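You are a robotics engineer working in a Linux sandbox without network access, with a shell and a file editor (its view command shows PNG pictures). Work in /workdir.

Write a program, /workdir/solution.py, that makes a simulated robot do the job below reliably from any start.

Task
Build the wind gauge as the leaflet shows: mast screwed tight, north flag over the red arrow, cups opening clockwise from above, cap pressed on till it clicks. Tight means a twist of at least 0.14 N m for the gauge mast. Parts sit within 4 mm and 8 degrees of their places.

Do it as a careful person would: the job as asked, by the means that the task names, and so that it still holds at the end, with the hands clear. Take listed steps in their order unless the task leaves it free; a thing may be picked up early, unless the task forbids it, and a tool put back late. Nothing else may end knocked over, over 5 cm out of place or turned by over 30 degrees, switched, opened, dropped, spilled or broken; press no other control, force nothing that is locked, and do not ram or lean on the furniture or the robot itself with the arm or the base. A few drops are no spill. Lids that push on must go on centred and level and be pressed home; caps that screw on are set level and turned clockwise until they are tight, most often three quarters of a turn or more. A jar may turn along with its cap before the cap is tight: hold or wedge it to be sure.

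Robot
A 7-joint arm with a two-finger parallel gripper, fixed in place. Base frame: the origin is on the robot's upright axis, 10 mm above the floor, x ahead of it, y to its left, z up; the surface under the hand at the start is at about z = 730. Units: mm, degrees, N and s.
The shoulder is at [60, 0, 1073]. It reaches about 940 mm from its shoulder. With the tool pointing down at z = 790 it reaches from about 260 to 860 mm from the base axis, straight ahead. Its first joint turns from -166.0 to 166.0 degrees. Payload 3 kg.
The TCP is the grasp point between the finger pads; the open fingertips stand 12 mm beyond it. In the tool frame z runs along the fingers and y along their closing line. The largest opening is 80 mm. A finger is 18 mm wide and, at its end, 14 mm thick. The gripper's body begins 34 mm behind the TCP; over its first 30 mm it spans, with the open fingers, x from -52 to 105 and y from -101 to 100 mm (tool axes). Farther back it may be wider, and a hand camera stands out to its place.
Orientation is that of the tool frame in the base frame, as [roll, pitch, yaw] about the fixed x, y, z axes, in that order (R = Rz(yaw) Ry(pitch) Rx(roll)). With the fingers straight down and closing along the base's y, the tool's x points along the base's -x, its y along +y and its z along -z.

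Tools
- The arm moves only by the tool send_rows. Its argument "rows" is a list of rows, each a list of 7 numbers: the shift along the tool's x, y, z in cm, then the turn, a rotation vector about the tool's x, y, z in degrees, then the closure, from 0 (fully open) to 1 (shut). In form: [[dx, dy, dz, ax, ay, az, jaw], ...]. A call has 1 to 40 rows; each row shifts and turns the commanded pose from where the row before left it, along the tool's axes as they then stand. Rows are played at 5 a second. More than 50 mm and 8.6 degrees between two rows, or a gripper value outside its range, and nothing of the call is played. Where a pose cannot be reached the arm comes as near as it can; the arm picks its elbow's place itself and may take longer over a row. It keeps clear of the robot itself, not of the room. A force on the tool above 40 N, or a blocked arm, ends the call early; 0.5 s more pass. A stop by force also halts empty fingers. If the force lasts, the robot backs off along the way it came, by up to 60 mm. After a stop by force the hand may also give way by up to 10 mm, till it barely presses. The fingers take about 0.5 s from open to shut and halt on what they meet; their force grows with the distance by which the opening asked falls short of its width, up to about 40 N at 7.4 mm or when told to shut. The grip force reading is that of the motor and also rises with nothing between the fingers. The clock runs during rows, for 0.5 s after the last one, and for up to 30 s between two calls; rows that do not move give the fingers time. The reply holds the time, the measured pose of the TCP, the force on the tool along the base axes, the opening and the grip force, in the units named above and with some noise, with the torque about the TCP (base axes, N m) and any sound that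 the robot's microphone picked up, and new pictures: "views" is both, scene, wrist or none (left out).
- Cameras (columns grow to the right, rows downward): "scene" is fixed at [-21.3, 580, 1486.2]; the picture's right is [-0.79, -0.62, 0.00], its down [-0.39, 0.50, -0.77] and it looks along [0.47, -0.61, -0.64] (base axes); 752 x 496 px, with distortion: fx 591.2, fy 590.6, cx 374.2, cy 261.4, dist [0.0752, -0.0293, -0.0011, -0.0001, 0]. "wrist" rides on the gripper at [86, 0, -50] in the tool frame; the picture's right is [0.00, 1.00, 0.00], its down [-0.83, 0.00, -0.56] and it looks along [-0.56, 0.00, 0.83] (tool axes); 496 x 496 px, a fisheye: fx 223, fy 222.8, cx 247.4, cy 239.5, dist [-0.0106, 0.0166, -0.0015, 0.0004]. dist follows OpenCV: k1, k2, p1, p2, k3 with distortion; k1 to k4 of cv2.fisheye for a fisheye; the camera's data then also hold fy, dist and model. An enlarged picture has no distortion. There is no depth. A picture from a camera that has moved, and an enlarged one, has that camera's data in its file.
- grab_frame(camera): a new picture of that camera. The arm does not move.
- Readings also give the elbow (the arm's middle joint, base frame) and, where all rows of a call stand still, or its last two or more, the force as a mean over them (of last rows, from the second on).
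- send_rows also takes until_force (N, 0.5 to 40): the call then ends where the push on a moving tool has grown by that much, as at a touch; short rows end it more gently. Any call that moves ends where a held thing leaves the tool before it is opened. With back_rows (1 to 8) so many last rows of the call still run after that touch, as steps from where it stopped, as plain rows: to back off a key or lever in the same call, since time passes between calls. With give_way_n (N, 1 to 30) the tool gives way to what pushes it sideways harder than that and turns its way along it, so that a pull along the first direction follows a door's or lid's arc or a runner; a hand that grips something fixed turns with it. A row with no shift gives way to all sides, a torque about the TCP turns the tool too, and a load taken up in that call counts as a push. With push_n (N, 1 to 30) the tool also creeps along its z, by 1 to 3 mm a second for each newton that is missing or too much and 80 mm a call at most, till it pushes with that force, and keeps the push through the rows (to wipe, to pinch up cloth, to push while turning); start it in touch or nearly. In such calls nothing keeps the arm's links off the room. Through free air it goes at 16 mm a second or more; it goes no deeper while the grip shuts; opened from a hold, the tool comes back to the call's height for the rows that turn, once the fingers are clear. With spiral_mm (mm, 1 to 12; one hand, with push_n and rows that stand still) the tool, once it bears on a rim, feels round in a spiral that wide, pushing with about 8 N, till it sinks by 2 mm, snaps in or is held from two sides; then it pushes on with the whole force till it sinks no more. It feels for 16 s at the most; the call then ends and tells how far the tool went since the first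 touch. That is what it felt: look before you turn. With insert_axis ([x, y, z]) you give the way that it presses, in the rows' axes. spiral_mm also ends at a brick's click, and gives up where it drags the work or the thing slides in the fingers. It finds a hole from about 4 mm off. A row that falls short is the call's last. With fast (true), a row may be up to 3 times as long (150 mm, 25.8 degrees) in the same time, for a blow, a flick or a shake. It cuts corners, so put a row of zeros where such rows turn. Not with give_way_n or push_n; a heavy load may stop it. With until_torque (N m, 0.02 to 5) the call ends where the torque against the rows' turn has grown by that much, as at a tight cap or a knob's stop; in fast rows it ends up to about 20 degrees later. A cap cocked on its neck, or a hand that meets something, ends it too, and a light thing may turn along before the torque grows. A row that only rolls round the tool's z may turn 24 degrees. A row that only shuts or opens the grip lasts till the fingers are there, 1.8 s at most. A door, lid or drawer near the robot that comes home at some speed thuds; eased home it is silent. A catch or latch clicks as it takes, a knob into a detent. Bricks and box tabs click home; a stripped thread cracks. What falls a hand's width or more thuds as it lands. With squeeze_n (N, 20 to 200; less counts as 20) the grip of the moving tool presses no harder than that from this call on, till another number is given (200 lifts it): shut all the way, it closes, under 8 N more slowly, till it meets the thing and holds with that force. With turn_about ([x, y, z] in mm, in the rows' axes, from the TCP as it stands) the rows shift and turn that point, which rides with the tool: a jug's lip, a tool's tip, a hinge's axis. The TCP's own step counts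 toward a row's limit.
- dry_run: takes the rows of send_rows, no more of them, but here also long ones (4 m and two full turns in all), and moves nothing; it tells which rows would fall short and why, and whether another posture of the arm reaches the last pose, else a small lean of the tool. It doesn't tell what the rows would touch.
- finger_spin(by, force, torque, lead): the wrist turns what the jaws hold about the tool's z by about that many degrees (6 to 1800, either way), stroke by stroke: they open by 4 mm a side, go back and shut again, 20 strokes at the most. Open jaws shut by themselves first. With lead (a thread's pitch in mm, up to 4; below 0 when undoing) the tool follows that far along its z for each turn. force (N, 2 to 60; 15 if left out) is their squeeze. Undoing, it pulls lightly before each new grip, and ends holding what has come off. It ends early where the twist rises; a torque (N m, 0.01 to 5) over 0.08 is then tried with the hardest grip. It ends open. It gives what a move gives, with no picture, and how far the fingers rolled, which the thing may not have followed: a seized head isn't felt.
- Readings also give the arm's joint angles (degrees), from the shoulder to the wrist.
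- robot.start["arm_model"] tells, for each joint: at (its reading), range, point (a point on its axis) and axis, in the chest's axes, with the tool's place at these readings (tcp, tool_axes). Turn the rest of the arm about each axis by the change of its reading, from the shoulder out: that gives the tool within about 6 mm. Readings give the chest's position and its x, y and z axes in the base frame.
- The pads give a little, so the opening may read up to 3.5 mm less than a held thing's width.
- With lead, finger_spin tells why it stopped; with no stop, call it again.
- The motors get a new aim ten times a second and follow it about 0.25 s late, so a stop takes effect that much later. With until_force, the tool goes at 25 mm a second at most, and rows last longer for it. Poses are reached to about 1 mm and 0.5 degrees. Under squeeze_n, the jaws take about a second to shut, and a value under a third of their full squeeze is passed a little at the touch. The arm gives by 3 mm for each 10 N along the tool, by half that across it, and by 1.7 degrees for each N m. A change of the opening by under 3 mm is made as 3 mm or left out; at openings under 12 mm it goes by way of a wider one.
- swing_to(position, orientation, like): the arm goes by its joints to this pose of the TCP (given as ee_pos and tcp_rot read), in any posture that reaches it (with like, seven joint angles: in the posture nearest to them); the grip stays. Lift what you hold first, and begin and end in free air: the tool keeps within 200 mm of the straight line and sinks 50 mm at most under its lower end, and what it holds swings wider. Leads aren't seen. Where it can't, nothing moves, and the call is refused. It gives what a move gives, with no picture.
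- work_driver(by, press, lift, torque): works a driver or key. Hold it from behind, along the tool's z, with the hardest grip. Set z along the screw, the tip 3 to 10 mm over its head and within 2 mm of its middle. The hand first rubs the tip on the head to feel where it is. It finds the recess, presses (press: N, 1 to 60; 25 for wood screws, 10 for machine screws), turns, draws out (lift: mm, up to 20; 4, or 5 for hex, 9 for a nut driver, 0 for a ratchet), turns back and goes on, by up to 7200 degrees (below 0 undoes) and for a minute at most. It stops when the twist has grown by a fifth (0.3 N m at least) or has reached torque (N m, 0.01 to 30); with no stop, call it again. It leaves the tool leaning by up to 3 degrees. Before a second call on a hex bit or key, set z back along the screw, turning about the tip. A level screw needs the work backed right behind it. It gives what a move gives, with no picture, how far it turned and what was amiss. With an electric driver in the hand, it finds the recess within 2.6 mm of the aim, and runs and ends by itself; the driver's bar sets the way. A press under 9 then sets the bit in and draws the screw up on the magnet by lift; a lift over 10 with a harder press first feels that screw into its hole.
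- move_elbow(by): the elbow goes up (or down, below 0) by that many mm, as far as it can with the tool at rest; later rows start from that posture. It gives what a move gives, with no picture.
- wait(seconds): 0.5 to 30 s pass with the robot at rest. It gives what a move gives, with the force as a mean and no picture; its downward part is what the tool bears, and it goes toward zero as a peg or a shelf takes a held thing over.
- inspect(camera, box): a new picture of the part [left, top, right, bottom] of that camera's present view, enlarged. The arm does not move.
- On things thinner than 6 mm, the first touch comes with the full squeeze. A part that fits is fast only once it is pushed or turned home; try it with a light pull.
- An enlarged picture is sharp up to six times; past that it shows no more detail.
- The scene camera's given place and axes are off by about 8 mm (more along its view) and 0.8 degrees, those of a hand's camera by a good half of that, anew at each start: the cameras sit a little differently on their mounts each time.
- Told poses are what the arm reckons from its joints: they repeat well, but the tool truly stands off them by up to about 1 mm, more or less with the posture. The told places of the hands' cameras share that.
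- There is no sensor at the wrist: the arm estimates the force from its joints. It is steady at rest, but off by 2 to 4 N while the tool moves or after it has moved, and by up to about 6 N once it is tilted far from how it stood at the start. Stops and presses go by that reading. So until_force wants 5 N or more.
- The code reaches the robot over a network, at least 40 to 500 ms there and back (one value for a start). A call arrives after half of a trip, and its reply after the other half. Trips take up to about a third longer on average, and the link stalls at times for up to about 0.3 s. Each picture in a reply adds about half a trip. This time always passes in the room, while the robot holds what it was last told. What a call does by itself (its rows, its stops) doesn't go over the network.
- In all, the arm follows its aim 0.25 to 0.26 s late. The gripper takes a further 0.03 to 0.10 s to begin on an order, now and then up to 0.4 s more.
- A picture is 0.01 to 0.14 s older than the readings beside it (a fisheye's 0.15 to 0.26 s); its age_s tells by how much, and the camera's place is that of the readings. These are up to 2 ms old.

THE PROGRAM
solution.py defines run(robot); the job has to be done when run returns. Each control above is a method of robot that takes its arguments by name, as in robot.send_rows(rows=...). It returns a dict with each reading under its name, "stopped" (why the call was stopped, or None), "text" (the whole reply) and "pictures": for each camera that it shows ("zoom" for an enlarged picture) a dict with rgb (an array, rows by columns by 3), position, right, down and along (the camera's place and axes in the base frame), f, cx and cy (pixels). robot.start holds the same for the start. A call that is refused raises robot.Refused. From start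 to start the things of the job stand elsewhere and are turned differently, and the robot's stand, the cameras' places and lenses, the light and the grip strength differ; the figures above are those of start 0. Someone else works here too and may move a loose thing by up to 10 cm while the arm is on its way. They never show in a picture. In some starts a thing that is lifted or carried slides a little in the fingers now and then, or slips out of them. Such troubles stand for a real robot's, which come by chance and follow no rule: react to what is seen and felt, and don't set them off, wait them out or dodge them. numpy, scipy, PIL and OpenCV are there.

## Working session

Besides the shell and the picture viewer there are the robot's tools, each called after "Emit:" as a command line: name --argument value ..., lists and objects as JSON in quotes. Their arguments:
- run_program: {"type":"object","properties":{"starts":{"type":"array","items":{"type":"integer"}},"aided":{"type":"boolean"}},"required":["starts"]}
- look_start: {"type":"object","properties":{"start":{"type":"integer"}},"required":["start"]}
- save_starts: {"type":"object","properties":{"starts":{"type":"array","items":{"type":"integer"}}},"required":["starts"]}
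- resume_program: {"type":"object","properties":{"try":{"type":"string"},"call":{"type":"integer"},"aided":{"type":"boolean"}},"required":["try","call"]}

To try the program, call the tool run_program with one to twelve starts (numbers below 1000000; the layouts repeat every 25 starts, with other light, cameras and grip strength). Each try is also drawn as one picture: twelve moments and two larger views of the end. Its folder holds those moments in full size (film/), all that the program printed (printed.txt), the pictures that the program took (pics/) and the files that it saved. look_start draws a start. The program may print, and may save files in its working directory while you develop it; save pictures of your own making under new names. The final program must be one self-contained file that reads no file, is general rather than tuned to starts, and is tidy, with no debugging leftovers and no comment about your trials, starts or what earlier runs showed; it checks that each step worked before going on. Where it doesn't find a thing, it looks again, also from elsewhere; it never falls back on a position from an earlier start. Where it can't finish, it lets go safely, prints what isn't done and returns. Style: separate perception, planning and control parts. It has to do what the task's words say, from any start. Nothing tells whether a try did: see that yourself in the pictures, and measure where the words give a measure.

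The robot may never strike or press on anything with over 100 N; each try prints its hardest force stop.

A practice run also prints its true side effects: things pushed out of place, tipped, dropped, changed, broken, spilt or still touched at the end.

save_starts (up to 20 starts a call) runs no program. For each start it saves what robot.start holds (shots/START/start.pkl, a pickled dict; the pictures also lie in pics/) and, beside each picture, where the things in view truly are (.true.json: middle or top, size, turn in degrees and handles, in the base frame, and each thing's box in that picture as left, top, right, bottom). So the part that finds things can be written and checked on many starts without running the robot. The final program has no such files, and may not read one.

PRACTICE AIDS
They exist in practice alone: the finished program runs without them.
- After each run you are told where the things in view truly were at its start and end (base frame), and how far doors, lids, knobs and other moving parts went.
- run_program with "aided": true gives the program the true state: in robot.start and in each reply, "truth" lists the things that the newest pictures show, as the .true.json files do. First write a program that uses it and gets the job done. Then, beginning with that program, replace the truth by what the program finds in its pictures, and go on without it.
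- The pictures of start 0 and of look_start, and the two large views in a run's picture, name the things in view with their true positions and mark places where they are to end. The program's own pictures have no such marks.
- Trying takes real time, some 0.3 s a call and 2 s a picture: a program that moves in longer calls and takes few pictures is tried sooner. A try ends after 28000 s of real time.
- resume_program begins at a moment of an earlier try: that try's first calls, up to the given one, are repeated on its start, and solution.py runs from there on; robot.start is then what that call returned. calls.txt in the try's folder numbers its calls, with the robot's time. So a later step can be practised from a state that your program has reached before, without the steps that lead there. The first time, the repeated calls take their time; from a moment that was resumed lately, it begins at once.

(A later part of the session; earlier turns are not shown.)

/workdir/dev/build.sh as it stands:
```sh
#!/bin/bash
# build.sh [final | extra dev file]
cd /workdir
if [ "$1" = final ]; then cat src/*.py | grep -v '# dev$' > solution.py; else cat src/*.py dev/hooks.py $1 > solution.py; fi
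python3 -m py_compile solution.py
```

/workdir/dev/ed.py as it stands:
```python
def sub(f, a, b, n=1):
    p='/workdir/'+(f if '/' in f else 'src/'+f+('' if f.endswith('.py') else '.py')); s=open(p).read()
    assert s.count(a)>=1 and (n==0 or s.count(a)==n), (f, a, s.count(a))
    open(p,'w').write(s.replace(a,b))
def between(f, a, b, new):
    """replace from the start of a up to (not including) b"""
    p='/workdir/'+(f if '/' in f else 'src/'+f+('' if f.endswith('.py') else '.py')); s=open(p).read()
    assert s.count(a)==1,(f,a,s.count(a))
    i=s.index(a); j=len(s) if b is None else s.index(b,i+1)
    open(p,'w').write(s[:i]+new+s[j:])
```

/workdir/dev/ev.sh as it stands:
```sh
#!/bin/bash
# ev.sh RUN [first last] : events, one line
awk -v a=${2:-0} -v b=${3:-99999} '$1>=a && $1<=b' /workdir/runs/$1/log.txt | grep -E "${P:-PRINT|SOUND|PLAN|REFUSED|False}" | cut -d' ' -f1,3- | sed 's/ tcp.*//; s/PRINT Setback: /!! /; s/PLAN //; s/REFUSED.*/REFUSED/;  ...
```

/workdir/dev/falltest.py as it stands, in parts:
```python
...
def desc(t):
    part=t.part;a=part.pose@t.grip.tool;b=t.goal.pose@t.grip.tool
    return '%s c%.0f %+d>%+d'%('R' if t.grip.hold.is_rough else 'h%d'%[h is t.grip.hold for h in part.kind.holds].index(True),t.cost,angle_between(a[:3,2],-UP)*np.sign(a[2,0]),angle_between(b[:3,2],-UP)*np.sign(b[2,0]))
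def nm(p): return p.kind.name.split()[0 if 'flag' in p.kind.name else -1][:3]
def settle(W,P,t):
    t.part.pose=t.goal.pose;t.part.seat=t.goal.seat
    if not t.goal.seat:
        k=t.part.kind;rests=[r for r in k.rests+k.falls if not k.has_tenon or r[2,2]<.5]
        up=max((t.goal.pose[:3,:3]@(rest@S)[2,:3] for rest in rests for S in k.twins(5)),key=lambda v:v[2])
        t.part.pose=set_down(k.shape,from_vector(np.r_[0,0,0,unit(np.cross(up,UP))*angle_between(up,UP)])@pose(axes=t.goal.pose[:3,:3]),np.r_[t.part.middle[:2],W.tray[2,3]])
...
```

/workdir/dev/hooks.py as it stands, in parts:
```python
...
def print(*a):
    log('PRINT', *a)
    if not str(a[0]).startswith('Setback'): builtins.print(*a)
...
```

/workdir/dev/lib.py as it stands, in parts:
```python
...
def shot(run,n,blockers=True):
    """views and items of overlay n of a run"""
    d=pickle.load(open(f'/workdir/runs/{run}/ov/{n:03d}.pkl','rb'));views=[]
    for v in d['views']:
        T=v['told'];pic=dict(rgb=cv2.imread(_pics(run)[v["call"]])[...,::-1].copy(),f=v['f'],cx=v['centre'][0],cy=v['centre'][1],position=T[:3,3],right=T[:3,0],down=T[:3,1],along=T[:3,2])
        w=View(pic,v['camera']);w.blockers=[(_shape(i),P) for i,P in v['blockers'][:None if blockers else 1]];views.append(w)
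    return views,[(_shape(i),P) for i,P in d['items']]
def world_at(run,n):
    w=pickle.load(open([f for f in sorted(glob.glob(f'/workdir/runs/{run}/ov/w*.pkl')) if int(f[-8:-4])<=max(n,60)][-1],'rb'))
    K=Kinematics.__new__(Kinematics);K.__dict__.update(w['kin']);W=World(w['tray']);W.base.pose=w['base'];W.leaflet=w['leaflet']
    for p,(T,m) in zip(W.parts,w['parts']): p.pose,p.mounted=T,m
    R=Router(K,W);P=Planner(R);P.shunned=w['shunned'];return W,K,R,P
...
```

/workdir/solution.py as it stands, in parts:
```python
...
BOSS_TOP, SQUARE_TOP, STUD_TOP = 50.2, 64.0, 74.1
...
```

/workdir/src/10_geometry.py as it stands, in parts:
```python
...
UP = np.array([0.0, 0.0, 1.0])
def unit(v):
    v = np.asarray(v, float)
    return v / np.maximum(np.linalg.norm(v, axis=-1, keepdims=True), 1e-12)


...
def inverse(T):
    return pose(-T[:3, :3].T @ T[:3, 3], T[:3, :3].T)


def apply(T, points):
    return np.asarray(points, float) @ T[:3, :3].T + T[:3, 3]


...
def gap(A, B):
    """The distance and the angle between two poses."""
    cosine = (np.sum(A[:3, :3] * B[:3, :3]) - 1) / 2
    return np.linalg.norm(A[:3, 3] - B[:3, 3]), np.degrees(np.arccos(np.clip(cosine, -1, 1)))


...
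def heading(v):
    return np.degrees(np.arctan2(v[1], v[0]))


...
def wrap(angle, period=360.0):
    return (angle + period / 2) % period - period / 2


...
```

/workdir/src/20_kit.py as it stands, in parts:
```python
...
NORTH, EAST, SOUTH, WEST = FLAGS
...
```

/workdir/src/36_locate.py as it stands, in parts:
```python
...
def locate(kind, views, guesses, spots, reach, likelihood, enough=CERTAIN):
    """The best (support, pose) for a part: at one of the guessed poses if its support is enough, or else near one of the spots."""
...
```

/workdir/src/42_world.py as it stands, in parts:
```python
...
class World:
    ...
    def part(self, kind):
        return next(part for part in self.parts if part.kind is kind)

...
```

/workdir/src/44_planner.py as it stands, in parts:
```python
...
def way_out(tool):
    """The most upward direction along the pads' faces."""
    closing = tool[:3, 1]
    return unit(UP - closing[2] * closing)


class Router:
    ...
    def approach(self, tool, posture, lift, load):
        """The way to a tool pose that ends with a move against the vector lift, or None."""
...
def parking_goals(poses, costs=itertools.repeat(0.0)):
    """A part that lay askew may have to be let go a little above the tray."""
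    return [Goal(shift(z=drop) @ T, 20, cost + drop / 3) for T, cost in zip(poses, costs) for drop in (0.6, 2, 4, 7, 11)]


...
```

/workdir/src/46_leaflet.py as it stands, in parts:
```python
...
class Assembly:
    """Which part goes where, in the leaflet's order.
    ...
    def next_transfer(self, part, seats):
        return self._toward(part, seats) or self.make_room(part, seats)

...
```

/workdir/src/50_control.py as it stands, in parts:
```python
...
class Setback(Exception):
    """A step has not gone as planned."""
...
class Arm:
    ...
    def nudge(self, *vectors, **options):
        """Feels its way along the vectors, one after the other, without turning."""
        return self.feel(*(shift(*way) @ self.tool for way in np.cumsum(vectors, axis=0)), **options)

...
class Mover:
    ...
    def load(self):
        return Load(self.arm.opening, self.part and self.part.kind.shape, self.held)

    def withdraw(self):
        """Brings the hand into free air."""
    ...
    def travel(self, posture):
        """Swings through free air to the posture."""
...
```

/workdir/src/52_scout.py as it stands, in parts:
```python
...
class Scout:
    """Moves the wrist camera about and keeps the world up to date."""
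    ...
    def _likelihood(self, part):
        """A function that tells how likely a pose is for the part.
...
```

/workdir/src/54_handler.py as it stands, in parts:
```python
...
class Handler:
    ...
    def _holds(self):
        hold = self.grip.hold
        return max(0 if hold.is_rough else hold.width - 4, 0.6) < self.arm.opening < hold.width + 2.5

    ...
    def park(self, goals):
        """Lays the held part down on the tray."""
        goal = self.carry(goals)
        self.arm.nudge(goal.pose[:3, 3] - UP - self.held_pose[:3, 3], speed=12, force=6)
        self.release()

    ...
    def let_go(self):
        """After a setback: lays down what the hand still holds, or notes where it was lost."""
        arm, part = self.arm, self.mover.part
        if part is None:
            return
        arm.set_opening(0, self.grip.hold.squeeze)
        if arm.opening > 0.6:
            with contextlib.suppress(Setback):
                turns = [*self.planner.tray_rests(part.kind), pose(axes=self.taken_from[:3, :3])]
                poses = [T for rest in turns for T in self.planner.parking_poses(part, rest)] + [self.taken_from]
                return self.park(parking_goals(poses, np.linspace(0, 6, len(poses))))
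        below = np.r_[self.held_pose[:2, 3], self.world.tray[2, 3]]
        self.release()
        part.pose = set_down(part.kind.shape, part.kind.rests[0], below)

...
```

```bash
cd /workdir && cat src/50_control.py; sed -n '/^class Kinematics/,$p' src/40_arm.py
```

```text
# =============================================================================
# Control: the arm and the cameras
# =============================================================================

class Setback(Exception):
    """A step has not gone as planned."""


class NoWay(Setback):
    """The arm can't get to a pose."""


class Knock(Setback):
    """The hand has met something where nothing should be."""


class Arm:
    """The robot's moves, in poses of the base frame, and its newest readings."""
    ROW_TIME, MOST_ROWS = 0.2, 40

    def __init__(self, robot):
        self.robot = robot
        self.sounds = ""
        self._read(robot.start)
        self.closure = self._closure(self.opening)

    def _read(self, reply):
        self.tool = pose(reply["ee_pos"], Rotation.from_euler("xyz", reply["tcp_rot"], degrees=True).as_matrix())
        self.joints = np.array(reply["joint angles"], float)
        self.force = np.array(reply["force"], float)
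        self.opening = reply["opening"]
        self.stopped = reply.get("stopped")
        self.text = reply.get("text", "")  # dev
        self.sounds += "".join(line for line in reply.get("text", "").splitlines() if line.startswith("heard"))

    @staticmethod
    def _closure(opening):
        return float(np.clip(1 - opening / 80, 0, 1))

    def play(self, rows, **options):
        """Plays rows of shifts in mm and turns; tells whether they were stopped."""
        rows = [[*(float(v) / 10 for v in row[:3]), *map(float, row[3:]), self.closure] for row in rows]
        for first in range(0, len(rows), self.MOST_ROWS):
            self._read(self.robot.send_rows(rows=rows[first:first + self.MOST_ROWS], **options))
            if self.stopped:
                break
        return bool(self.stopped)

    def glide(self, *targets, speed, **options):
        """Moves the tool along straight lines; tells whether it was stopped."""
        rows, here = [], self.tool
        for target in targets:
            change = to_vector(inverse(here) @ target)
            count = int(max(np.linalg.norm(change[:3]) / (speed * self.ROW_TIME), np.linalg.norm(change[3:]) / 4)) + 1
            steps = [from_vector(change * k / count) for k in range(count + 1)]
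            rows += [to_vector(inverse(a) @ b) for a, b in zip(steps, steps[1:])]
            here = target
        return self.play(rows, **options)

    def feel(self, *targets, speed=25, force=9):
        """Moves slowly until the tool meets something; tells whether it did."""
        return self.glide(*targets, speed=speed, until_force=force)

    def nudge(self, *vectors, **options):
        """Feels its way along the vectors, one after the other, without turning."""
        return self.feel(*(shift(*way) @ self.tool for way in np.cumsum(vectors, axis=0)), **options)

    def swing(self, tool, posture):
        angles = Rotation.from_matrix(tool[:3, :3]).as_euler("xyz", degrees=True)
        self._read(self.robot.swing_to(position=tool[:3, 3].tolist(), orientation=angles.tolist(), like=posture.tolist()))

    def set_opening(self, opening, squeeze=FULL_SQUEEZE):
        self.closure = self._closure(opening)
        self.play([np.zeros(6)], squeeze_n=squeeze)

    def settle(self):
        self._read(self.robot.wait(seconds=0.5))

    def spin(self, **options):
        self._read(self.robot.finger_spin(**options))
        self.closure = self._closure(self.opening)


class Cameras:
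    """Takes enlarged pictures."""

    def __init__(self, robot, arm):
        self.robot, self.arm = robot, arm
        self.lenses = robot.start["pictures"]
        self.told_mount = inverse(arm.tool) @ camera_pose(self.lenses["wrist"])
        self.error = np.eye(4)

    @property
    def mount(self):
        return self.told_mount @ self.error

    def scene(self):
        height, width = self.lenses["scene"]["rgb"].shape[:2]
        picture = self.robot.inspect(camera="scene", box=[0, 0, width, height])["pictures"]["zoom"]
        return View(picture, camera_pose(picture))

    def wrist(self, point, radius):
        """A view of the ball about the point."""
        lens = self.lenses["wrist"]
        centre = apply(inverse(self.arm.tool @ self.mount), point)
        right = unit(np.cross((0, 1, 0), centre))
        down = np.cross(unit(centre), right)
        pixels = lens_pixels(lens, centre + radius * np.array([right, -right, down, -down]))
        size = np.array(lens["rgb"].shape[1::-1])
        window = np.r_[np.clip(pixels.min(axis=0), 0, size - 40), np.clip(pixels.max(axis=0), 40, size)]
        picture = self.robot.inspect(camera="wrist", box=window.round().astype(int).tolist())["pictures"]["zoom"]
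        return View(picture, camera_pose(picture) @ self.error)


class Mover:
    """Carries out the router's ways, and keeps track of what the hand holds."""

    def __init__(self, arm, router):
        self.arm, self.router = arm, router
        self.part = self.held = None

    @property
    def load(self):
        return Load(self.arm.opening, self.part and self.part.kind.shape, self.held)

    def withdraw(self):
        """Brings the hand into free air."""
        gate = self.router.gate(self.arm.tool, self.arm.joints, self.load)
        for _ in range(8):
            if gate is not None:
                break
            self.arm.nudge(20 * way_out(self.arm.tool))
            gate = self.router.gate(self.arm.tool, self.arm.joints, self.load)
        else:
            raise Setback("there is no clear way out for the hand")
        if gap(gate[0], self.arm.tool)[0] > 10 and self.arm.glide(gate[0], speed=60):
            raise Setback("the hand met something on its way out")

    def travel(self, posture):
        """Swings through free air to the posture."""
        self.withdraw()
        for _ in range(8):
            path = self.router.swings(self.arm.joints, posture, self.load)
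            if path is None:
                break
            try:
                for stop in path:
                    self.arm.swing(self.router.kinematics.tool_at(stop), stop)
                    if self.arm.stopped:
                        raise Setback("a swing was stopped")
                return
            except self.arm.robot.Refused:
                self.router.refused.append((self.arm.joints, stop))
        raise NoWay("the arm has no way to a pose")

    def hover(self, approach):
        """Goes along the approach up to its last leg."""
        self.travel(approach.posture)
        if self.arm.feel(approach.poses[1]):
            raise Knock("the hand met something on its way in")
class Kinematics:
    """Forward and inverse kinematics of the arm, for many postures at once."""

    def __init__(self, start):
        model = start["arm_model"]
        chest = pose(start["chest position"], np.array(start["chest axes"]).T)
        self.rest = np.array(model["at"], float)
        self.low, self.high = np.array(model["range"], float).T
        self.points = apply(chest, model["point"])
        self.axes = unit(model["axis"]) @ chest[:3, :3].T
        self.tool = chest @ pose(model["tcp"], np.array(model["tool_axes"]).T)
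        self.shoulder = self.points[0]
        self._wrist = apply(inverse(self.tool), self.points[6])
        self._length = np.linalg.norm(np.diff(self.points[[0, 3, 5, 6]], axis=0), axis=1).sum()
        self._cross = np.array([np.cross(np.eye(3), axis) for axis in self.axes])

    def chain(self, joints):
        """For n postures: each joint's point and axis, and the tool's pose."""
        angles = np.radians(np.atleast_2d(joints) - self.rest)[..., None, None]
        turns = np.eye(3) + np.sin(angles) * self._cross + (1 - np.cos(angles)) * (self._cross @ self._cross)
        count = len(turns)
        R, point = np.broadcast_to(np.eye(3), (count, 3, 3)), np.tile(self.shoulder, (count, 1))
        points, axes = np.empty((count, 7, 3)), np.empty((count, 7, 3))
        links = np.diff(np.r_[self.points, self.tool[None, :3, 3]], axis=0)
        for j in range(7):
            points[:, j], axes[:, j] = point, R @ self.axes[j]
            R = R @ turns[:, j]
            point = point + R @ links[j]
        tools = np.tile(np.eye(4), (count, 1, 1))
        tools[:, :3, :3], tools[:, :3, 3] = R @ self.tool[:3, :3], point
        return points, axes, tools

    def tool_at(self, joints):
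        return self.chain(joints)[2][0]

    def may_reach(self, tool):
        """A quick test that rules out poses far beyond the arm's length."""
        return np.linalg.norm(apply(tool, self._wrist) - self.shoulder) < self._length

    def solve(self, targets, seeds, rounds=40):
        """Postures near the seeds that reach the targets, and which of them do."""
        joints = np.array(np.atleast_2d(seeds), float)
        targets = np.broadcast_to(targets, (len(joints), 4, 4))
        low, high = self.low + JOINT_MARGIN, self.high - JOINT_MARGIN
        low[3] = STRAIGHTEST_ELBOW
        reached = np.zeros(len(joints), bool)
        for _ in range(rounds):
            busy = np.flatnonzero(~reached)
            if len(busy) == 0:
                break
            q, goal = joints[busy], targets[busy]
            points, axes, tools = self.chain(q)
            twist = Rotation.from_matrix(goal[:, :3, :3] @ tools[:, :3, :3].transpose(0, 2, 1)).as_rotvec()
            error = np.c_[(goal[:, :3, 3] - tools[:, :3, 3]) / 300, twist]
            size = np.linalg.norm(error, axis=1)
            reached[busy] = size < 1e-3
            J = np.concatenate([np.cross(axes, tools[:, None, :3, 3] - points) / 300, axes], axis=2)
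            push = (J @ error[..., None])[..., 0]
            ease = JOINT_EASE * ~(((q <= low) & (push < 0)) | ((q >= high) & (push > 0)))
            eased = J * ease[..., None]
            damping = (2e-5 + 0.02 * size ** 2)[:, None, None] * np.eye(6)
            step = np.degrees(eased @ np.linalg.solve(J.transpose(0, 2, 1) @ eased + damping, error[..., None]))[..., 0]
            step *= np.minimum(1, 25 / np.maximum(np.abs(step).max(axis=1, keepdims=True), 1e-9))
            joints[busy] = np.clip(q + step, low, high)
        return joints, reached

    def seeds(self, target):
        """Elbow-up postures that face the target, to start the search from."""
        bearing = heading(target[:3, 3] - 200 * target[:3, 2] - self.shoulder)
        seeds = np.array([[bearing - 0.7 * swivel, 25, swivel, 100, 0, 55, 0] for swivel in (0, -35, 35)], float)
        for seed, tool in zip(seeds, self.chain(seeds)[2]):
            swing = np.cross(tool[:3, 2], target[:3, 2])
            aligned = from_vector(np.r_[0, 0, 0, unit(swing) * angle_between(tool[:3, 2], target[:3, 2])]) @ tool
            roll = heading(aligned[:3, :3].T @ target[:3, 0])
            centre = (self.low[6] + self.high[6]) / 2
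            seed[6] = centre + wrap(roll - centre)
        return seeds

    def strain(self, joints):
        """How awkward postures are: near a limit, stretched out, or with the elbow swung aside."""
        joints = np.atleast_2d(joints)
        room = np.minimum(joints - self.low, self.high - joints)
        room[:, 3] = np.minimum(room[:, 3], joints[:, 3] - STRAIGHTEST_ELBOW + 3)
        return np.sum(np.maximum(1 - room / 25, 0) ** 2, axis=1) * 3 + (joints[:, 2] / 70) ** 2 + (joints[:, 4] / 150) ** 2

    def postures(self, targets):
        """For each target the postures that reach it, the easiest first."""
        if len(targets) == 0:
            return []
        seeds = np.array([self.seeds(target) for target in targets])
        count = seeds.shape[1]
        joints, reached = self.solve(np.repeat(np.array(targets), count, axis=0), seeds.reshape(-1, 7))
        found = [q[ok] for q, ok in zip(joints.reshape(-1, count, 7), reached.reshape(-1, count))]
        return [q[np.argsort(self.strain(q))] if len(q) else q for q in found]
```

```bash
cd /workdir && cat > /tmp/e.py <<'E'
exec(open('/workdir/dev/ed.py').read())
sub('50_control','''        self.part = self.held = None

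    @property''','''        self.part = self.held = None
        self.came_from = arm.tool

    @property''')
between('50_control','''    def withdraw(self):''','''        if gap(gate[0]''','''    def withdraw(self):
        """Brings the hand into free air. Until a clear way shows, it feels its way up and then back to where it came from."""
        for step in range(12):
            tool = self.arm.tool
            gate = self.router.gate(tool, self.arm.joints, self.load)
            if gate is not None:
                break
            self.arm.nudge(20 * (way_out(tool) if step < 2 else unit((self.came_from - tool)[:3, 3] + 5 * step * UP)))
        else:
            raise Setback("there is no clear way out for the hand")
''')
sub('50_control','''        self.travel(approach.posture)
''','''        self.travel(approach.posture)
        self.came_from = self.arm.tool
''')
sub('54_handler','''                return self.park(parking_goals(poses, np.linspace(0, 6, len(poses))))
''','''                return self.park(parking_goals(poses, np.linspace(0, 6, len(poses))))
            if self._holds():
                arm.nudge(UP * (self.world.tray[2, 3] - arm.tool[2, 3]), force=6)
''')
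E
python3 /tmp/e.py; cat > /tmp/t2.py <<'E'
exec(open('/workdir/dev/falltest.py').read().split("if __name__")[0])
run='028_start82';W,K,R,P=world_at(run,333);A=Assembly(P);part=W.part(NORTH)
views,items=shot(run,39);T=items[0][1];sc=Scout.__new__(Scout);sc.world=W;sc.mistaken=[]
s,part.pose=locate(NORTH,views,[T],[np.r_[apply(T,NORTH.shape.middle)[:2],W.tray[2,3]]],30,sc._likelihood(part),0.75);print(s)
for p in A.steps:
    if p.mounted: p.seat=A.seats(p)[0]
for k in range(5):
    seats=A.seats(part);t=A.next_transfer(part,seats)
    if t is None: print('NONE');break
    print(nm(t.part),t.goal.seat and t.goal.seat.carrier.kind.name,desc(t));A.cleared.add((t.part,part));settle(W,P,t)
    if t.goal.seat in seats: break
E
python3 /tmp/t2.py; cat src/46_leaflet.py
```

```text
0.8303955609767575
nor compass cross h1 c3 +30>-60


# =============================================================================
# Planning: the steps of the leaflet
# =============================================================================

class Assembly:
    """Which part goes where, in the leaflet's order.

    A lying flag has to be brought in from the side, past an empty arm of the cross. So the
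    south flag goes in last, from above, and is stood up in a holder while that can still be done.
    """

    def __init__(self, planner):
        self.planner, self.world = planner, planner.world
        base, cross, mast, boom, rotor = self.world.base, *map(self.world.part, (CROSS, MAST, BOOM, ROTOR))

        def on_mast(level, yaw=0.0, **more):
            return [Seat(mast, shift(z=level - SQUARE_TOP) @ turn("z", yaw), MAST_TOP - level, **more)]

        self.compass = {flag: slot(cross, -90 * k, CROSS_REACH) for k, flag in enumerate(FLAGS)}
        self.racks = [slot(holder) for holder in self.world.holders]
        vane_slots = [slot(boom, angle, reach) for angle in (0, 180) for reach in (BOOM_REACH, -BOOM_REACH)]
        self.stands = {**dict.fromkeys(FLAGS, list(self.compass.values())), POINTER: vane_slots, TAIL: vane_slots}
        seats = {CROSS: [Seat(base, shift(z=BOSS_TOP), SQUARE_TOP - BOSS_TOP)],
                 MAST: [Seat(base, shift(z=SQUARE_TOP), STUD_TOP - SQUARE_TOP, (THREAD_LENGTH,), THREAD_LENGTH)],
                 **{flag: [self.compass[flag]] for flag in (NORTH, WEST, EAST, SOUTH)},
                 BEARING: on_mast(BEARING_LEVEL, drops=tuple(range(0, 49, 8))),
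                 BOOM: on_mast(BOOM_LEVEL),
                 POINTER: [vane_slots[2]],
                 TAIL: [vane_slots[0]],
                 SLEEVE: on_mast(SLEEVE_LEVEL, drops=(0, 6, 12, 20)),
                 ROTOR: on_mast(ROTOR_LEVEL, yaw=90),
                 CUP: [slot(rotor, angle, ROTOR_REACH) for angle in (0, 120, 240)],
                 CAP: on_mast(CAP_LEVEL, drops=(2, 4), proud=2)}
        self.cleared = set()
        self.steps = {part: seats[kind] for kind in seats for part in self.world.parts if part.kind is kind}

    def seats(self, part):
        """The seats that are left for this part."""
        taken = [other.seat for other in self.world.parts if other.mounted and other is not part]
        return [seat for seat in self.steps[part] if seat not in taken]

    def _roomy(self, part, seats):
        """Those of the seats in which the part would touch nothing else."""
        def room(seat):
            obstacles = self.world.obstacles(without=(part, seat.carrier))
            return min(obstacles.clearance(part.kind.shape, seat.pose @ shift(z=4) @ twin, 4) for twin in part.kind.twins())

        return [seat for seat in seats if room(seat) >= 4]

    def free_racks(self, part):
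        """The three free holders that are farthest from the other loose flags."""
        flags = [other.middle for other in self.world.loose_parts() if other.kind in FLAGS and other is not part]
        return sorted(self._roomy(part, self.racks),
                      key=lambda seat: -min((np.linalg.norm(seat.pose[:3, 3] - flag) for flag in flags), default=0))[:3]

    def _toward(self, part, seats):
        """The next transfer of the part toward one of the seats; on the way it may be stood in another slot."""
        stands = [seat for seat in self.stands.get(part.kind, ()) if seat not in (*seats, part.seat)]
        if part.kind.has_tenon and part.seat not in self.racks:
            stands += [seat for seat in self.racks if seat not in seats]
        return self.planner.toward(part, seat_goals(part.kind, seats) + seat_goals(part.kind, self._roomy(part, stands), cost=3.0))

    def next_transfer(self, part, seats):
        return self._toward(part, seats) or self.make_room(part, seats)

    def aside(self, part):
        """A transfer that takes the part out of the way. What stands in a holder only goes to another."""
        part.seat = part.seat or next((seat for seat in self.racks if seat.holds(part)), None)
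        return self.planner.aside(part, [seat for seat in self.free_racks(part) if seat is not part.seat])

    def make_room(self, part, seats):
        """The transfer that takes away the neighbour which is most in the part's way, or None. None is taken twice."""
        def hindrance(other):
            corners = apply(other.pose, other.kind.shape.corners)
            distances = cdist(corners[:, :2], [part.middle[:2], seats[0].pose[:2, 3]]).min(axis=1)
            return np.max(2 * (corners[:, 2] - self.world.tray[2, 3]) - distances)

        def blocks(other):
            with self.world.supposing(other):
                return self._toward(part, seats) is not None

        loose = [other for other in self.world.loose_parts() if other is not part and (other, part) not in self.cleared]
        loose = sorted(loose, key=hindrance, reverse=True)[:5]
        flags = [other for other in map(self.world.part, (EAST, WEST)) if other.mounted and part.kind in FLAGS]
        nearest = [other for other in loose[:2] if hindrance(other) > -60]
        return next(filter(None, map(self.aside, itertools.chain(filter(blocks, flags + loose), nearest))), None)

    def hemmed_in(self):
        """The parts that lie so near the base that the growing gauge would keep the hand from them."""
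        parts = []
        with self.world.supposing():
            for k, (part, seats) in enumerate(self.steps.items()):
                if part.pose is not None and np.linalg.norm((part.middle - self.world.base.middle)[:2]) < 330:
                    if len(self.planner.picks(part)) < 25:
                        parts.append(part)
                part.pose = seats[k % len(seats)].pose
        return parts
```

```bash
cd /workdir && cat > /tmp/t2.py <<'E'
exec(open('/workdir/dev/lib.py').read())
for d in sorted(glob.glob('/workdir/runs/028_start*')):
    o=[]
    for f in sorted(glob.glob(d+'/ov/w*.pkl')):
        w=pickle.load(open(f,'rb'));T,m=w['parts'][0]
        if m: o.append((round(wrap(heading((inverse(w['base'])@T)[:3,0]),90),1),round(heading((inverse(w['tray'])@w['base'])[:3,0]),1)))
    print(d[-2:],' '.join('%.1f'%a for a,b in o[:8]),'..',o[-1][0],'base',o[-1][1],(inverse(w['base'])@T)[:2,3])
E
python3 /tmp/t2.py; sed -n '1,30p' src/20_kit.py; sed -n '/^def base_shape/,/^def /p' src/20_kit.py
```

```text
72 -0.1 -0.1 -0.1 -1.2 -1.2 -1.1 -1.1 -1.1 .. -1.0 base -0.9 [-0.15 -0.18]
75 -2.8 -2.8 -3.2 -3.2 -3.0 -2.9 -3.0 -2.9 .. -3.0 base 0.0 [-0.29  0.58]
77 0.2 0.2 -0.9 -0.9 -0.9 -0.9 -0.8 -0.7 .. -0.3 base -0.4 [0.21 0.32]
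81 0.1 0.1 -1.2 -1.2 -1.2 -1.2 -1.0 -1.0 .. -1.1 base -0.1 [-0.2  -0.06]
82 -0.1 -0.1 -0.1 .. -0.1 base -0.2 [-0.05  0.31]
85 0.1 0.1 0.1 -1.2 -1.2 -1.2 -1.2 -1.2 .. -1.2 base -0.0 [-0.28 -0.1 ]
87 -0.2 -0.2 -1.3 -1.3 -1.3 -1.3 -1.4 -1.3 .. -1.4 base -0.0 [0.18 0.02]
89 -0.2 -0.2 -0.2 -1.1 -1.1 -1.1 -1.1 -1.1 .. -1.3 base -2.4 [ 0.51 -0.1 ]
92 0.1 0.1 0.1 -1.4 -1.4 -1.4 -1.4 -1.4 .. -1.0 base -0.7 [ 0.45 -0.49]
94 -0.0 -0.0 -0.0 -0.9 -0.9 -1.0 -0.9 -1.0 .. -1.0 base -0.2 [-0.05 -0.17]
96 -0.1 -0.1 -0.1 -1.3 -1.3 -1.2 -1.2 -1.3 .. -1.3 base -0.1 [-0.33  0.54]
99 0.2 0.2 -0.9 -0.9 -0.9 -0.9 -0.9 -0.9 .. -0.9 base 0.0 [-0.43  0.65]


# =============================================================================
# The kit: shapes of the parts, and the ways in which they rest and are held
# =============================================================================
# Heights are counted from the tray, on the mast's axis.

BOSS_TOP, SQUARE_TOP, STUD_TOP = 50.2, 64.0, 74.1
ARM_HEIGHT, HUB_HEIGHT, TENON = 14.0, 18.0, 13.1
MAST_FOOT, MAST_LENGTH = 47.0, 164.4
THREAD_LENGTH, THREAD_PITCH = 5.0, 1.25
BEARING_HEIGHT, SLEEVE_HEIGHT, CAP_HEIGHT = 10.0, 58.0, 20.0
CUP_RADIUS, CUP_CENTRE = 29.0, 38.0
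BEARING_LEVEL = SQUARE_TOP + MAST_FOOT
BOOM_LEVEL = BEARING_LEVEL + BEARING_HEIGHT
SLEEVE_LEVEL = BOOM_LEVEL + HUB_HEIGHT
ROTOR_LEVEL = SLEEVE_LEVEL + SLEEVE_HEIGHT
MAST_TOP = SQUARE_TOP + MAST_LENGTH
CAP_LEVEL = MAST_TOP - 9.4
CROSS_REACH, BOOM_REACH, ROTOR_REACH = 75.0, 65.0, 70.0
CUP_AXIS = shift(z=CUP_CENTRE) @ turn("x", -90)
ARROW = Mark([(62.15, 0, 14.5), (29.9, 20.1, 14.5), (29.9, -20.1, 14.5)], UP, "red", depth=2.0)
LIGHT_SQUEEZE, FULL_SQUEEZE = 20.0, 200.0
# The snug twist marks the end of the mast's thread. With the tightening squeeze the pads slip
# on its foot at about 0.2 N m, which is tight and does the thread no harm.
SNUG_TWIST, TIGHTENING_SQUEEZE = 0.085, 30.0


def span(width):
    return -width / 2, width / 2
def base_shape():
    return Shape([box(span(129.35), span(129.35), (0.2, 13.4), "slate"),
                  lathe([(15, 13.4), (15, BOSS_TOP)]),
                  box(span(15.6), span(15.6), (BOSS_TOP, SQUARE_TOP)),
                  lathe([(3.95, SQUARE_TOP), (3.95, STUD_TOP - 1.5), (3, STUD_TOP)])], [ARROW], 2.0)


def spoke_turns(count):
```

```bash
cd /workdir && cat src/42_world.py; dev/ev.sh 028_start75 | cut -c1-200; grep -a -n "cross" runs/028_start75/log.txt | sed -n '2,14p' | cut -c1-130
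```

```text
# =============================================================================
# Planning: what is where, and how near the hand comes to it
# =============================================================================

@functools.lru_cache(maxsize=None)
def hand_shape(opening):
    """The hand in the tool frame. All but the fingers are a few mm too large, to keep them farther from things."""
    h = opening / 2
    finger = [tapered((12, span(18), (h, h + 14)), (-6, span(18), (h, h + 15))),
              tapered((-6, span(18), (h + 3, h + 15)), (-23, span(21), (h + 10, h + 27)), (-36, span(21), (h + 10, h + 27)))]
    body = tapered((-33, span(35), span(204)), (-41, span(45), span(210)), (-100, span(68), span(210)), (-128, span(68), span(210)))
    camera = box((64, 109), span(50), (-93, -30))
    bracket = tapered((-87, (25, 30), span(40)), (-100, (25, 85), span(40)), (-66, (80, 85), span(40)))
    connector = box((-54, -20), span(38), (-88, -45))
    wrist = lathe([(50, -108), (54, -250)], sides=12)
    pilot = box((-70, 70), (20, 92), (-155, -109))
    return Shape(finger + [piece.moved(turn("z", 180)) for piece in finger] + [body, camera, bracket, connector, wrist, pilot])


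@functools.lru_cache(maxsize=None)
def hand_outline(opening):
    """What the wrist camera sees of the hand: the fingers and the body."""
    return Shape(hand_shape(opening).solids[:5])


def ring(radius, y):
    return [(x, y, z) for x, z, _ in circle(radius, 0, 12)]


# The arm's links about the wrist's bend, whose axis is y; z runs along the forearm or along the tool.
FOREARM = Shape([Solid(circle(56, -265, 12) + circle(56, -210, 12) + ring(50, 40) + ring(48, 110) + ring(35, 130)),
                 lathe([(60, -384), (56, -265)], sides=12)])
WRIST = Shape([Solid(ring(49, -45) + ring(49, 45) + [(x + 88, y, z) for x, y, z in circle(45, -82, 12) + circle(45, 51, 12)])])


@dataclass(eq=False)
class Part:
    """One of the kit's parts. Its pose is None while it is held or lost; it is mounted once it is where it belongs."""
    kind: Kind
    pose: np.ndarray = None
    mounted: bool = False
    seat: object = None

    @property
    def middle(self):
        return apply(self.pose, self.kind.shape.middle)


@dataclass(eq=False)
class Seat:
    """A place on a carrier, into which a part slides from above by depth.

    It may be let go at any of the drops above the place, and stands proud of it until it is fastened.
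    """
    carrier: Part
    place: np.ndarray
    depth: float
    drops: tuple = (0,)
    proud: float = 0.0

    @property
    def pose(self):
        return self.carrier.pose @ self.place

    def misfit(self, part):
        """How far the part is from the place: sideways, upward, and in degrees. Parts that spin on the mast may point any way."""
        T = inverse(self.pose) @ part.pose
        if part.kind in SPINNERS or not part.kind.period:
            angle = angle_between(T[:3, 2], UP)
        else:
            angle = min(gap(T, twin)[1] for twin in part.kind.twins())
        return np.array([np.linalg.norm(T[:2, 3]), T[2, 3], angle])

    def aligned(self, part):
        """Of the part's poses that look alike, the one that is nearest to the place."""
        return min((part.pose @ twin for twin in part.kind.twins()), key=lambda T: gap(T, self.pose)[1])

    def holds(self, part, loosely=False):
        sideways, upward, angle = self.misfit(part)
        return sideways < 3.5 and -3.5 < upward < 3 + loosely * self.proud and angle < 7


def slot(carrier, angle=0.0, reach=0.0):
    return Seat(carrier, turn("z", angle) @ shift(reach, 0, ARM_HEIGHT), TENON)


class World:
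    """What is known of the bench. The tray's frame is where the base first stood."""

    def __init__(self, tray):
        self.base = Part(BASE, mounted=True)
        self.holders = [Part(HOLDER, mounted=True) for _ in HOLDERS]
        self.parts = [Part(kind) for kind in KINDS]
        self.leaflet = None
        self.lay_out(tray)

    def lay_out(self, tray):
        self.tray = self.base.pose = tray
        for holder, T in zip(self.holders, HOLDERS):
            holder.pose = tray @ T

    def part(self, kind):
        return next(part for part in self.parts if part.kind is kind)

    def loose_parts(self):
        return [part for part in self.parts if not part.mounted and part.pose is not None]

    def move(self, part, T):
        """Notes a part's new pose, and with it those of the parts that it carries."""
        for other in self.parts:
            if other.seat and other.seat.carrier is part and other.pose is not None:
                self.move(other, T @ inverse(part.pose) @ other.pose)
        part.pose = T

    @contextlib.contextmanager
    def supposing(self, *lifted):
        """For the time of a plan, the world without these parts; all poses are put back afterwards."""
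        poses = [part.pose for part in self.parts]
        for part in lifted:
            part.pose = None
        try:
            yield
        finally:
            for part, T in zip(self.parts, poses):
                part.pose = T

    def bodies(self, without=()):
        """The shape and pose of everything on the tray."""
        parts = [part for part in (self.base, *self.holders, *self.parts) if part.pose is not None and part not in without]
        return [(shape, self.tray @ T) for shape, T in FITTINGS] + [(part.kind.shape, part.pose) for part in parts]

    def obstacles(self, without=(), cluttered=False):
        leaflet = self.tray @ LEAFLET_NEAREST if self.leaflet is None else self.leaflet
        blocks = [block.moved(self.tray) for block in GROUND + KEEP_OUT + [CLUTTER] * cluttered]
        blocks += [BASE.shape.solids[0].moved(self.base.pose), LEAFLET_BULK.solids[0].moved(leaflet)]
        clouds = [apply(T, shape.cloud) for shape, T in self.bodies(without)]
        return Obstacles(Shape(blocks), clouds + [apply(leaflet, LEAFLET_BULK.edge)])


class Obstacles:
    """Large convex blocks, and clouds of points for the small things."""

    def __init__(self, blocks, clouds):
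        self.blocks, self.clouds = blocks, clouds
        self.lows = np.array([cloud.min(axis=0) for cloud in clouds])
        self.highs = np.array([cloud.max(axis=0) for cloud in clouds])

    def points_within(self, low, high):
        near = np.flatnonzero(np.all((self.lows < high) & (self.highs > low), axis=1))
        return np.concatenate([self.clouds[k] for k in near]) if len(near) else np.zeros((0, 3))

    def clearance(self, shape, T, enough):
        """How far the shape at this pose stays from everything, up to enough."""
        corners = apply(T, shape.corners)
        least = min(enough, self.blocks.distance(corners).min())
        points = self.points_within(corners.min(axis=0) - enough, corners.max(axis=0) + enough)
        local = T[:3, :3].T @ (points - T[:3, 3]).T
        near = np.all((local > shape.low[:, None] - enough) & (local < shape.high[:, None] + enough), axis=0)
        return min(least, shape.distance(local[:, near].T).min()) if near.any() else least
49 east flag -> park h2 c2.7 +5>-26;74 cup -> park h3 c5.8 +0>+0;98 cross -> base h1 c1.2 +0>+0;148 mast -> base h4 c1.2 +0>+0;259 south flag -> cross h0 c5.7 -19>+79;304 south flag -> holder h1 c0.8 
36:98 1579 #10 examine compass cross 0.95
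37:98 1581 PLAN compass cross -> base h1 c1.2 +0>+0 tcp[-0 0 12.8]
39:109 1595 #12 hover compass cross 0.97 [0.1 -0.1 0.1 -0 -0 -0.1]
41:115 1610 #13 held compass cross 0.98 [-0 0.1 -0.2 -0.1 -0.1 0.2] 41.70
42:120 1617 #14 held compass cross 0.93 [0.2 -0.1 0.3 -0 0 -0.1] 41.70
51:142 1659 #17 measure compass cross 0.94 [-0.5 0.4 0.7 0.1 -0.2 -2.8]
52:142 1659 MOUNTED compass cross True [0.6 0.7 2.8]
79:259 2132 PLAN south flag -> compass cross h0 c5.7 -19>+79 tcp[0 10.3 17.2]
80:265 2141 #30 measure compass cross 0.97 [-0.2 0.2 -0.5 -0.2 0.1 -0.3]
85:283 2170 #34 carrier compass cross 0.93 [0.3 -0.4 -0 0 -0 0.2]
89:298 2189 #35 measure compass cross 0.93 [-0.1 -0.1 0.1 0.1 0.2 -0.2]
104:352 2278 PLAN north flag -> compass cross h0 c5.7 -20>+80 tcp[0 10.7 17.2]
105:358 2285 #45 measure compass cross 0.98 [-0.2 0.4 0 -0 -0.2 0.1]
```

```bash
cd /workdir && cat > /tmp/e.py <<'E'
exec(open('/workdir/dev/ed.py').read())
sub('42_world','''    It may be let go at any of the drops above the place, and stands proud of it until it is fastened.
''','''    It may be let go at any of the drops above the place, stands proud of it until it is fastened,
    and may sit askew by so many degrees.
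''')
sub('42_world','''    proud: float = 0.0
''','''    proud: float = 0.0
    askew: float = 7.0
''')
sub('42_world','and angle < 7','and angle < self.askew')
sub('46_leaflet','SQUARE_TOP - BOSS_TOP)]','SQUARE_TOP - BOSS_TOP, askew=1.6)]')
E
python3 /tmp/e.py; dev/build.sh final; cat > dev/lint.py <<'E'
import ast,collections,re
src=open('/workdir/solution.py').read();t=ast.parse(src)
words=collections.Counter(re.findall(r'[A-Za-z_]\w*',re.sub(r'"""[\s\S]*?"""|#.*','',src)))
for n in ast.walk(t):
    names=[]
    if isinstance(n,(ast.FunctionDef,ast.ClassDef)): names=[n.name]
    elif isinstance(n,ast.Name) and isinstance(n.ctx,ast.Store): names=[n.id]
    elif isinstance(n,ast.Attribute) and isinstance(n.ctx,ast.Store): names=[n.attr]
    elif isinstance(n,ast.alias): names=[n.asname or n.name]
    for k in names:
        if words[k]<2: print('unused',k,n.lineno)
    if isinstance(n,ast.FunctionDef):
        used={m.id for m in ast.walk(n) if isinstance(m,ast.Name) and isinstance(m.ctx,ast.Load)}
        for a in [a.arg for a in n.args.args]+[m.id for m in ast.walk(n) if isinstance(m,ast.Name) and isinstance(m.ctx,ast.Store)]:
            if a not in used and a not in ('self','_'): print('unused local',n.name,a)
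L=src.split('\n');print(len(L),'lines; >120:',sum(len(l)>120 for l in L),'>130:',sum(len(l)>130 for l in L),'max',max(map(len,L)))
E
python3 dev/lint.py; cat src/10_geometry.py | head -40; grep -a -h "MOUNTED compass" runs/02[678]_*/log.txt | awk '{printf "%s ", $NF}'
```

```text
unused run 2930
2937 lines; >120: 54 >130: 14 max 138
"""Builds the wind gauge of the leaflet.

The file has five parts: geometry, the kit's shapes, perception, planning and
control; the job at the end puts them together. Poses are 4 x 4 matrices, and
lengths and angles are in mm and degrees.
"""
import contextlib
import functools
import itertools
from dataclasses import dataclass, replace

import cv2
import numpy as np
from scipy.optimize import least_squares
from scipy.spatial import ConvexHull, cKDTree
from scipy.spatial.distance import cdist
from scipy.spatial.transform import Rotation

# =============================================================================
# Geometry
# =============================================================================

UP = np.array([0.0, 0.0, 1.0])


def unit(v):
    v = np.asarray(v, float)
    return v / np.maximum(np.linalg.norm(v, axis=-1, keepdims=True), 1e-12)


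def pose(position=(0, 0, 0), axes=None):
    T = np.eye(4)
    T[:3, 3] = position
    if axes is not None:
        T[:3, :3] = axes
    return T


def shift(x=0.0, y=0.0, z=0.0):
    return pose((x, y, z))
0.1] 0.3] 0.5] 0.3] 0.1] 0.8] 0.1] 0.3] 0.2] 0.2] 0.2] 0.3] 0.2] 0.3] 0.2] 0.2] 0.2] 0.1] 0.4] 0.2] 0.4] 0.3] 0.3] 0.3] 0.1] 2.8] 0.3] 0.1] 0.1] 0.2] 0.2] 0.2] 0.1] 0.1] 0.2] 0.2] 
```

```bash
cd /workdir && ls && ls src dev && wc -l solution.py && cat dev/build.sh && python3 dev/lint.py | tail -5
```

```text
__pycache__
dev
old
pics
runs
shots
solution.py
src
start0
dev:
ba.py
ba2.py
ba3.py
base0.py
basetest.py
basetray.py
build.sh
caltest.py
carrtest.py
collect.py
ed.py
ev.sh
examtest.py
falltest.py
flagcases.py
flagtruth.pkl
fliptest.py
foottest.py
heldset.py
heldtest.py
heldtest2.py
heldtest3.py
heldtest4.py
heldtest5.py
heldtest6.py
hooks.py
hovertest.py
ins.py
io.sh
kin.py
lay.py
lg.sh
lib.py
lint.py
meastest.py
mkres.py
mont.py
newcal.py
padtest.py
padtest2.py
pk.py
plantest.py
probes.py
resume.py
ringtest.py
slips.py
surveytest.py
tri.py
truth.pkl
wd.py
x_foot.py
x_foot2.py
x_foot3.py
x_lean.py
x_pos.py
x_screw.py

src:
10_geometry.py
20_kit.py
30_views.py
32_search.py
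34_calibrate.py
36_locate.py
40_arm.py
42_world.py
44_planner.py
46_leaflet.py
50_control.py
52_scout.py
54_handler.py
60_job.py
2936 solution.py
#!/bin/bash
# build.sh [final | extra dev file]
cd /workdir
if [ "$1" = final ]; then cat src/*.py | grep -v '# dev$' > solution.py; else cat src/*.py dev/hooks.py $1 > solution.py; fi
python3 -m py_compile solution.py
unused run 2930
2937 lines; >120: 54 >130: 14 max 138
```

```bash
cd /workdir && cat src/60_job.py
```

```text
# =============================================================================
# The job
# =============================================================================

class Job:
    MOST_MOVES = 16

    def __init__(self, robot):
        arm = Arm(robot)
        cameras, kinematics = Cameras(robot, arm), Kinematics(robot.start)
        self.world = World(find_base(arm, cameras, kinematics))
        router = Router(kinematics, self.world)
        self.mover, self.planner = Mover(arm, router), Planner(router)
        self.assembly = Assembly(self.planner)
        self.scout = Scout(self.mover, cameras)
        self.handler = Handler(self.mover, self.scout, self.planner)
        self.setbacks = self.knocks = 0

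    def persist(self, step, tries):
        """Repeats a step until it tells that it is done; tells whether it did. Knocks hint at a thing that was overlooked."""
        for _ in range(tries):
            try:
                if self.knocks >= 3:
                    self.knocks = 0
                    self.take_stock()
                if step():
                    return True
            except Setback as setback:
                print(f"Setback: {setback}.")
                self.setbacks += 1
                self.knocks += isinstance(setback, Knock)
                self.handler.let_go()
        return False

    def get_bearings(self):
        self.scout.measure_base()
        self.scout.measure_leaflet()
        self.take_stock()
        dump(self.world, self.planner)  # dev
        return True

    def take_stock(self):
        for part in self.scout.survey():
            with contextlib.suppress(Setback):
                self.scout.pin_down(part)

    def carry_out(self, transfer):
        log("PLAN", describe(transfer))  # dev
        if transfer.goal.seat:
            self.scout.measure_carrier(transfer.goal.seat.carrier)
        self.handler.carry_out(transfer)

    def set_aside(self, part):
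        self.scout.pin_down(part)
        transfer = self.assembly.aside(part)
        if transfer:
            self.carry_out(transfer)
        return True

    def advance(self, part, seats):
        """Makes the next move on a measured part's way to one of the seats."""
        dump(self.world, self.planner)  # dev
        measured = [part]
        while (transfer := self.assembly.next_transfer(part, seats)) and transfer.part not in measured:
            self.scout.pin_down(transfer.part)
            measured.append(transfer.part)
        if transfer is None:
            self.scout.look_around(part.middle)
            self.assembly.cleared.clear()
            self.planner.shunned.clear()
            raise Setback(f"the hand has no way to take the {part.kind.name}")
        self.carry_out(transfer)
        self.assembly.cleared.add((transfer.part, part))

    def stand_up(self, flag):
        """Works toward having the flag stand in a holder; tells whether it does."""
        self.scout.pin_down(flag)
        if any(seat.holds(flag) for seat in self.assembly.racks + self.assembly.seats(flag)):
            return True
        self.advance(flag, self.assembly.free_racks(flag) or self.assembly.seats(flag))
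        return False

    def mount(self, part):
        """Works toward having the part fast in its seat; tells whether it is."""
        self.scout.pin_down(part)
        seats = self.assembly.seats(part)
        seat = next((seat for seat in seats if seat.holds(part, loosely=True)), None)
        if seat is None:
            self.advance(part, seats)
            return False
        if part.seat is not seat:
            part.pose, part.seat = seat.aligned(part), seat
        fasten = {MAST: self.handler.screw_tight, CAP: self.handler.press_home}.get(part.kind)
        if fasten:
            fasten(part)
            self.scout.measure_carrier(seat.carrier)
            self.scout.measure(part)
        part.mounted = seat.holds(part)
        log("MOUNTED", part.kind.name, part.mounted, seat.misfit(part))  # dev
        return part.mounted

    def assemble(self):
        """Takes the leaflet's open steps in their order; tells whether all are done. A mishap may undo an earlier step."""
        last_flag = self.world.part(SOUTH)
        for _ in range(2 * len(KINDS)):
            part = next((part for part in self.assembly.steps if not part.mounted), None)
            if part is None:
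                return True
            if part.kind is NORTH and not last_flag.mounted:
                self.persist(functools.partial(self.stand_up, last_flag), self.MOST_MOVES)
            setbacks = self.setbacks
            if not self.persist(functools.partial(self.mount, part), self.MOST_MOVES):
                break
            if self.setbacks > setbacks:
                self.persist(self.inspect, 1)
        return False

    def inspect(self):
        """Looks whether the parts that were mounted in slots have stayed there; tells whether all have."""
        slotted = [part for part in self.assembly.steps if part.mounted and part.kind.has_tenon]
        self.scout.measure(self.world.base)
        for carrier, parts in itertools.groupby(slotted, key=lambda part: part.seat.carrier):
            self.scout.measure(carrier)
            for part in parts:
                part.mounted = self.scout.is_seated(part)
                log("FINAL", part.kind.name, part.mounted, part.seat.misfit(part))  # dev
        return all(part.mounted for part in slotted)

    def build(self):
        if self.persist(self.get_bearings, 3):
            for part in self.assembly.hemmed_in():
                self.persist(functools.partial(self.set_aside, part), 4)
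            self.persist(lambda: not self.assemble() or self.inspect(), 3)
        with contextlib.suppress(Setback):
            self.mover.withdraw()
        return [part.kind.name for part in self.assembly.steps if not part.mounted]


def run(robot):
    robot = Logged(robot)  # dev
    try:
        missing = Job(robot).build()
    except Setback as setback:
        print(f"Not done: {setback}, so nothing is built.")
    else:
        print("Not done: " + ", ".join(missing) + "." if missing else "The wind gauge is built.")
```

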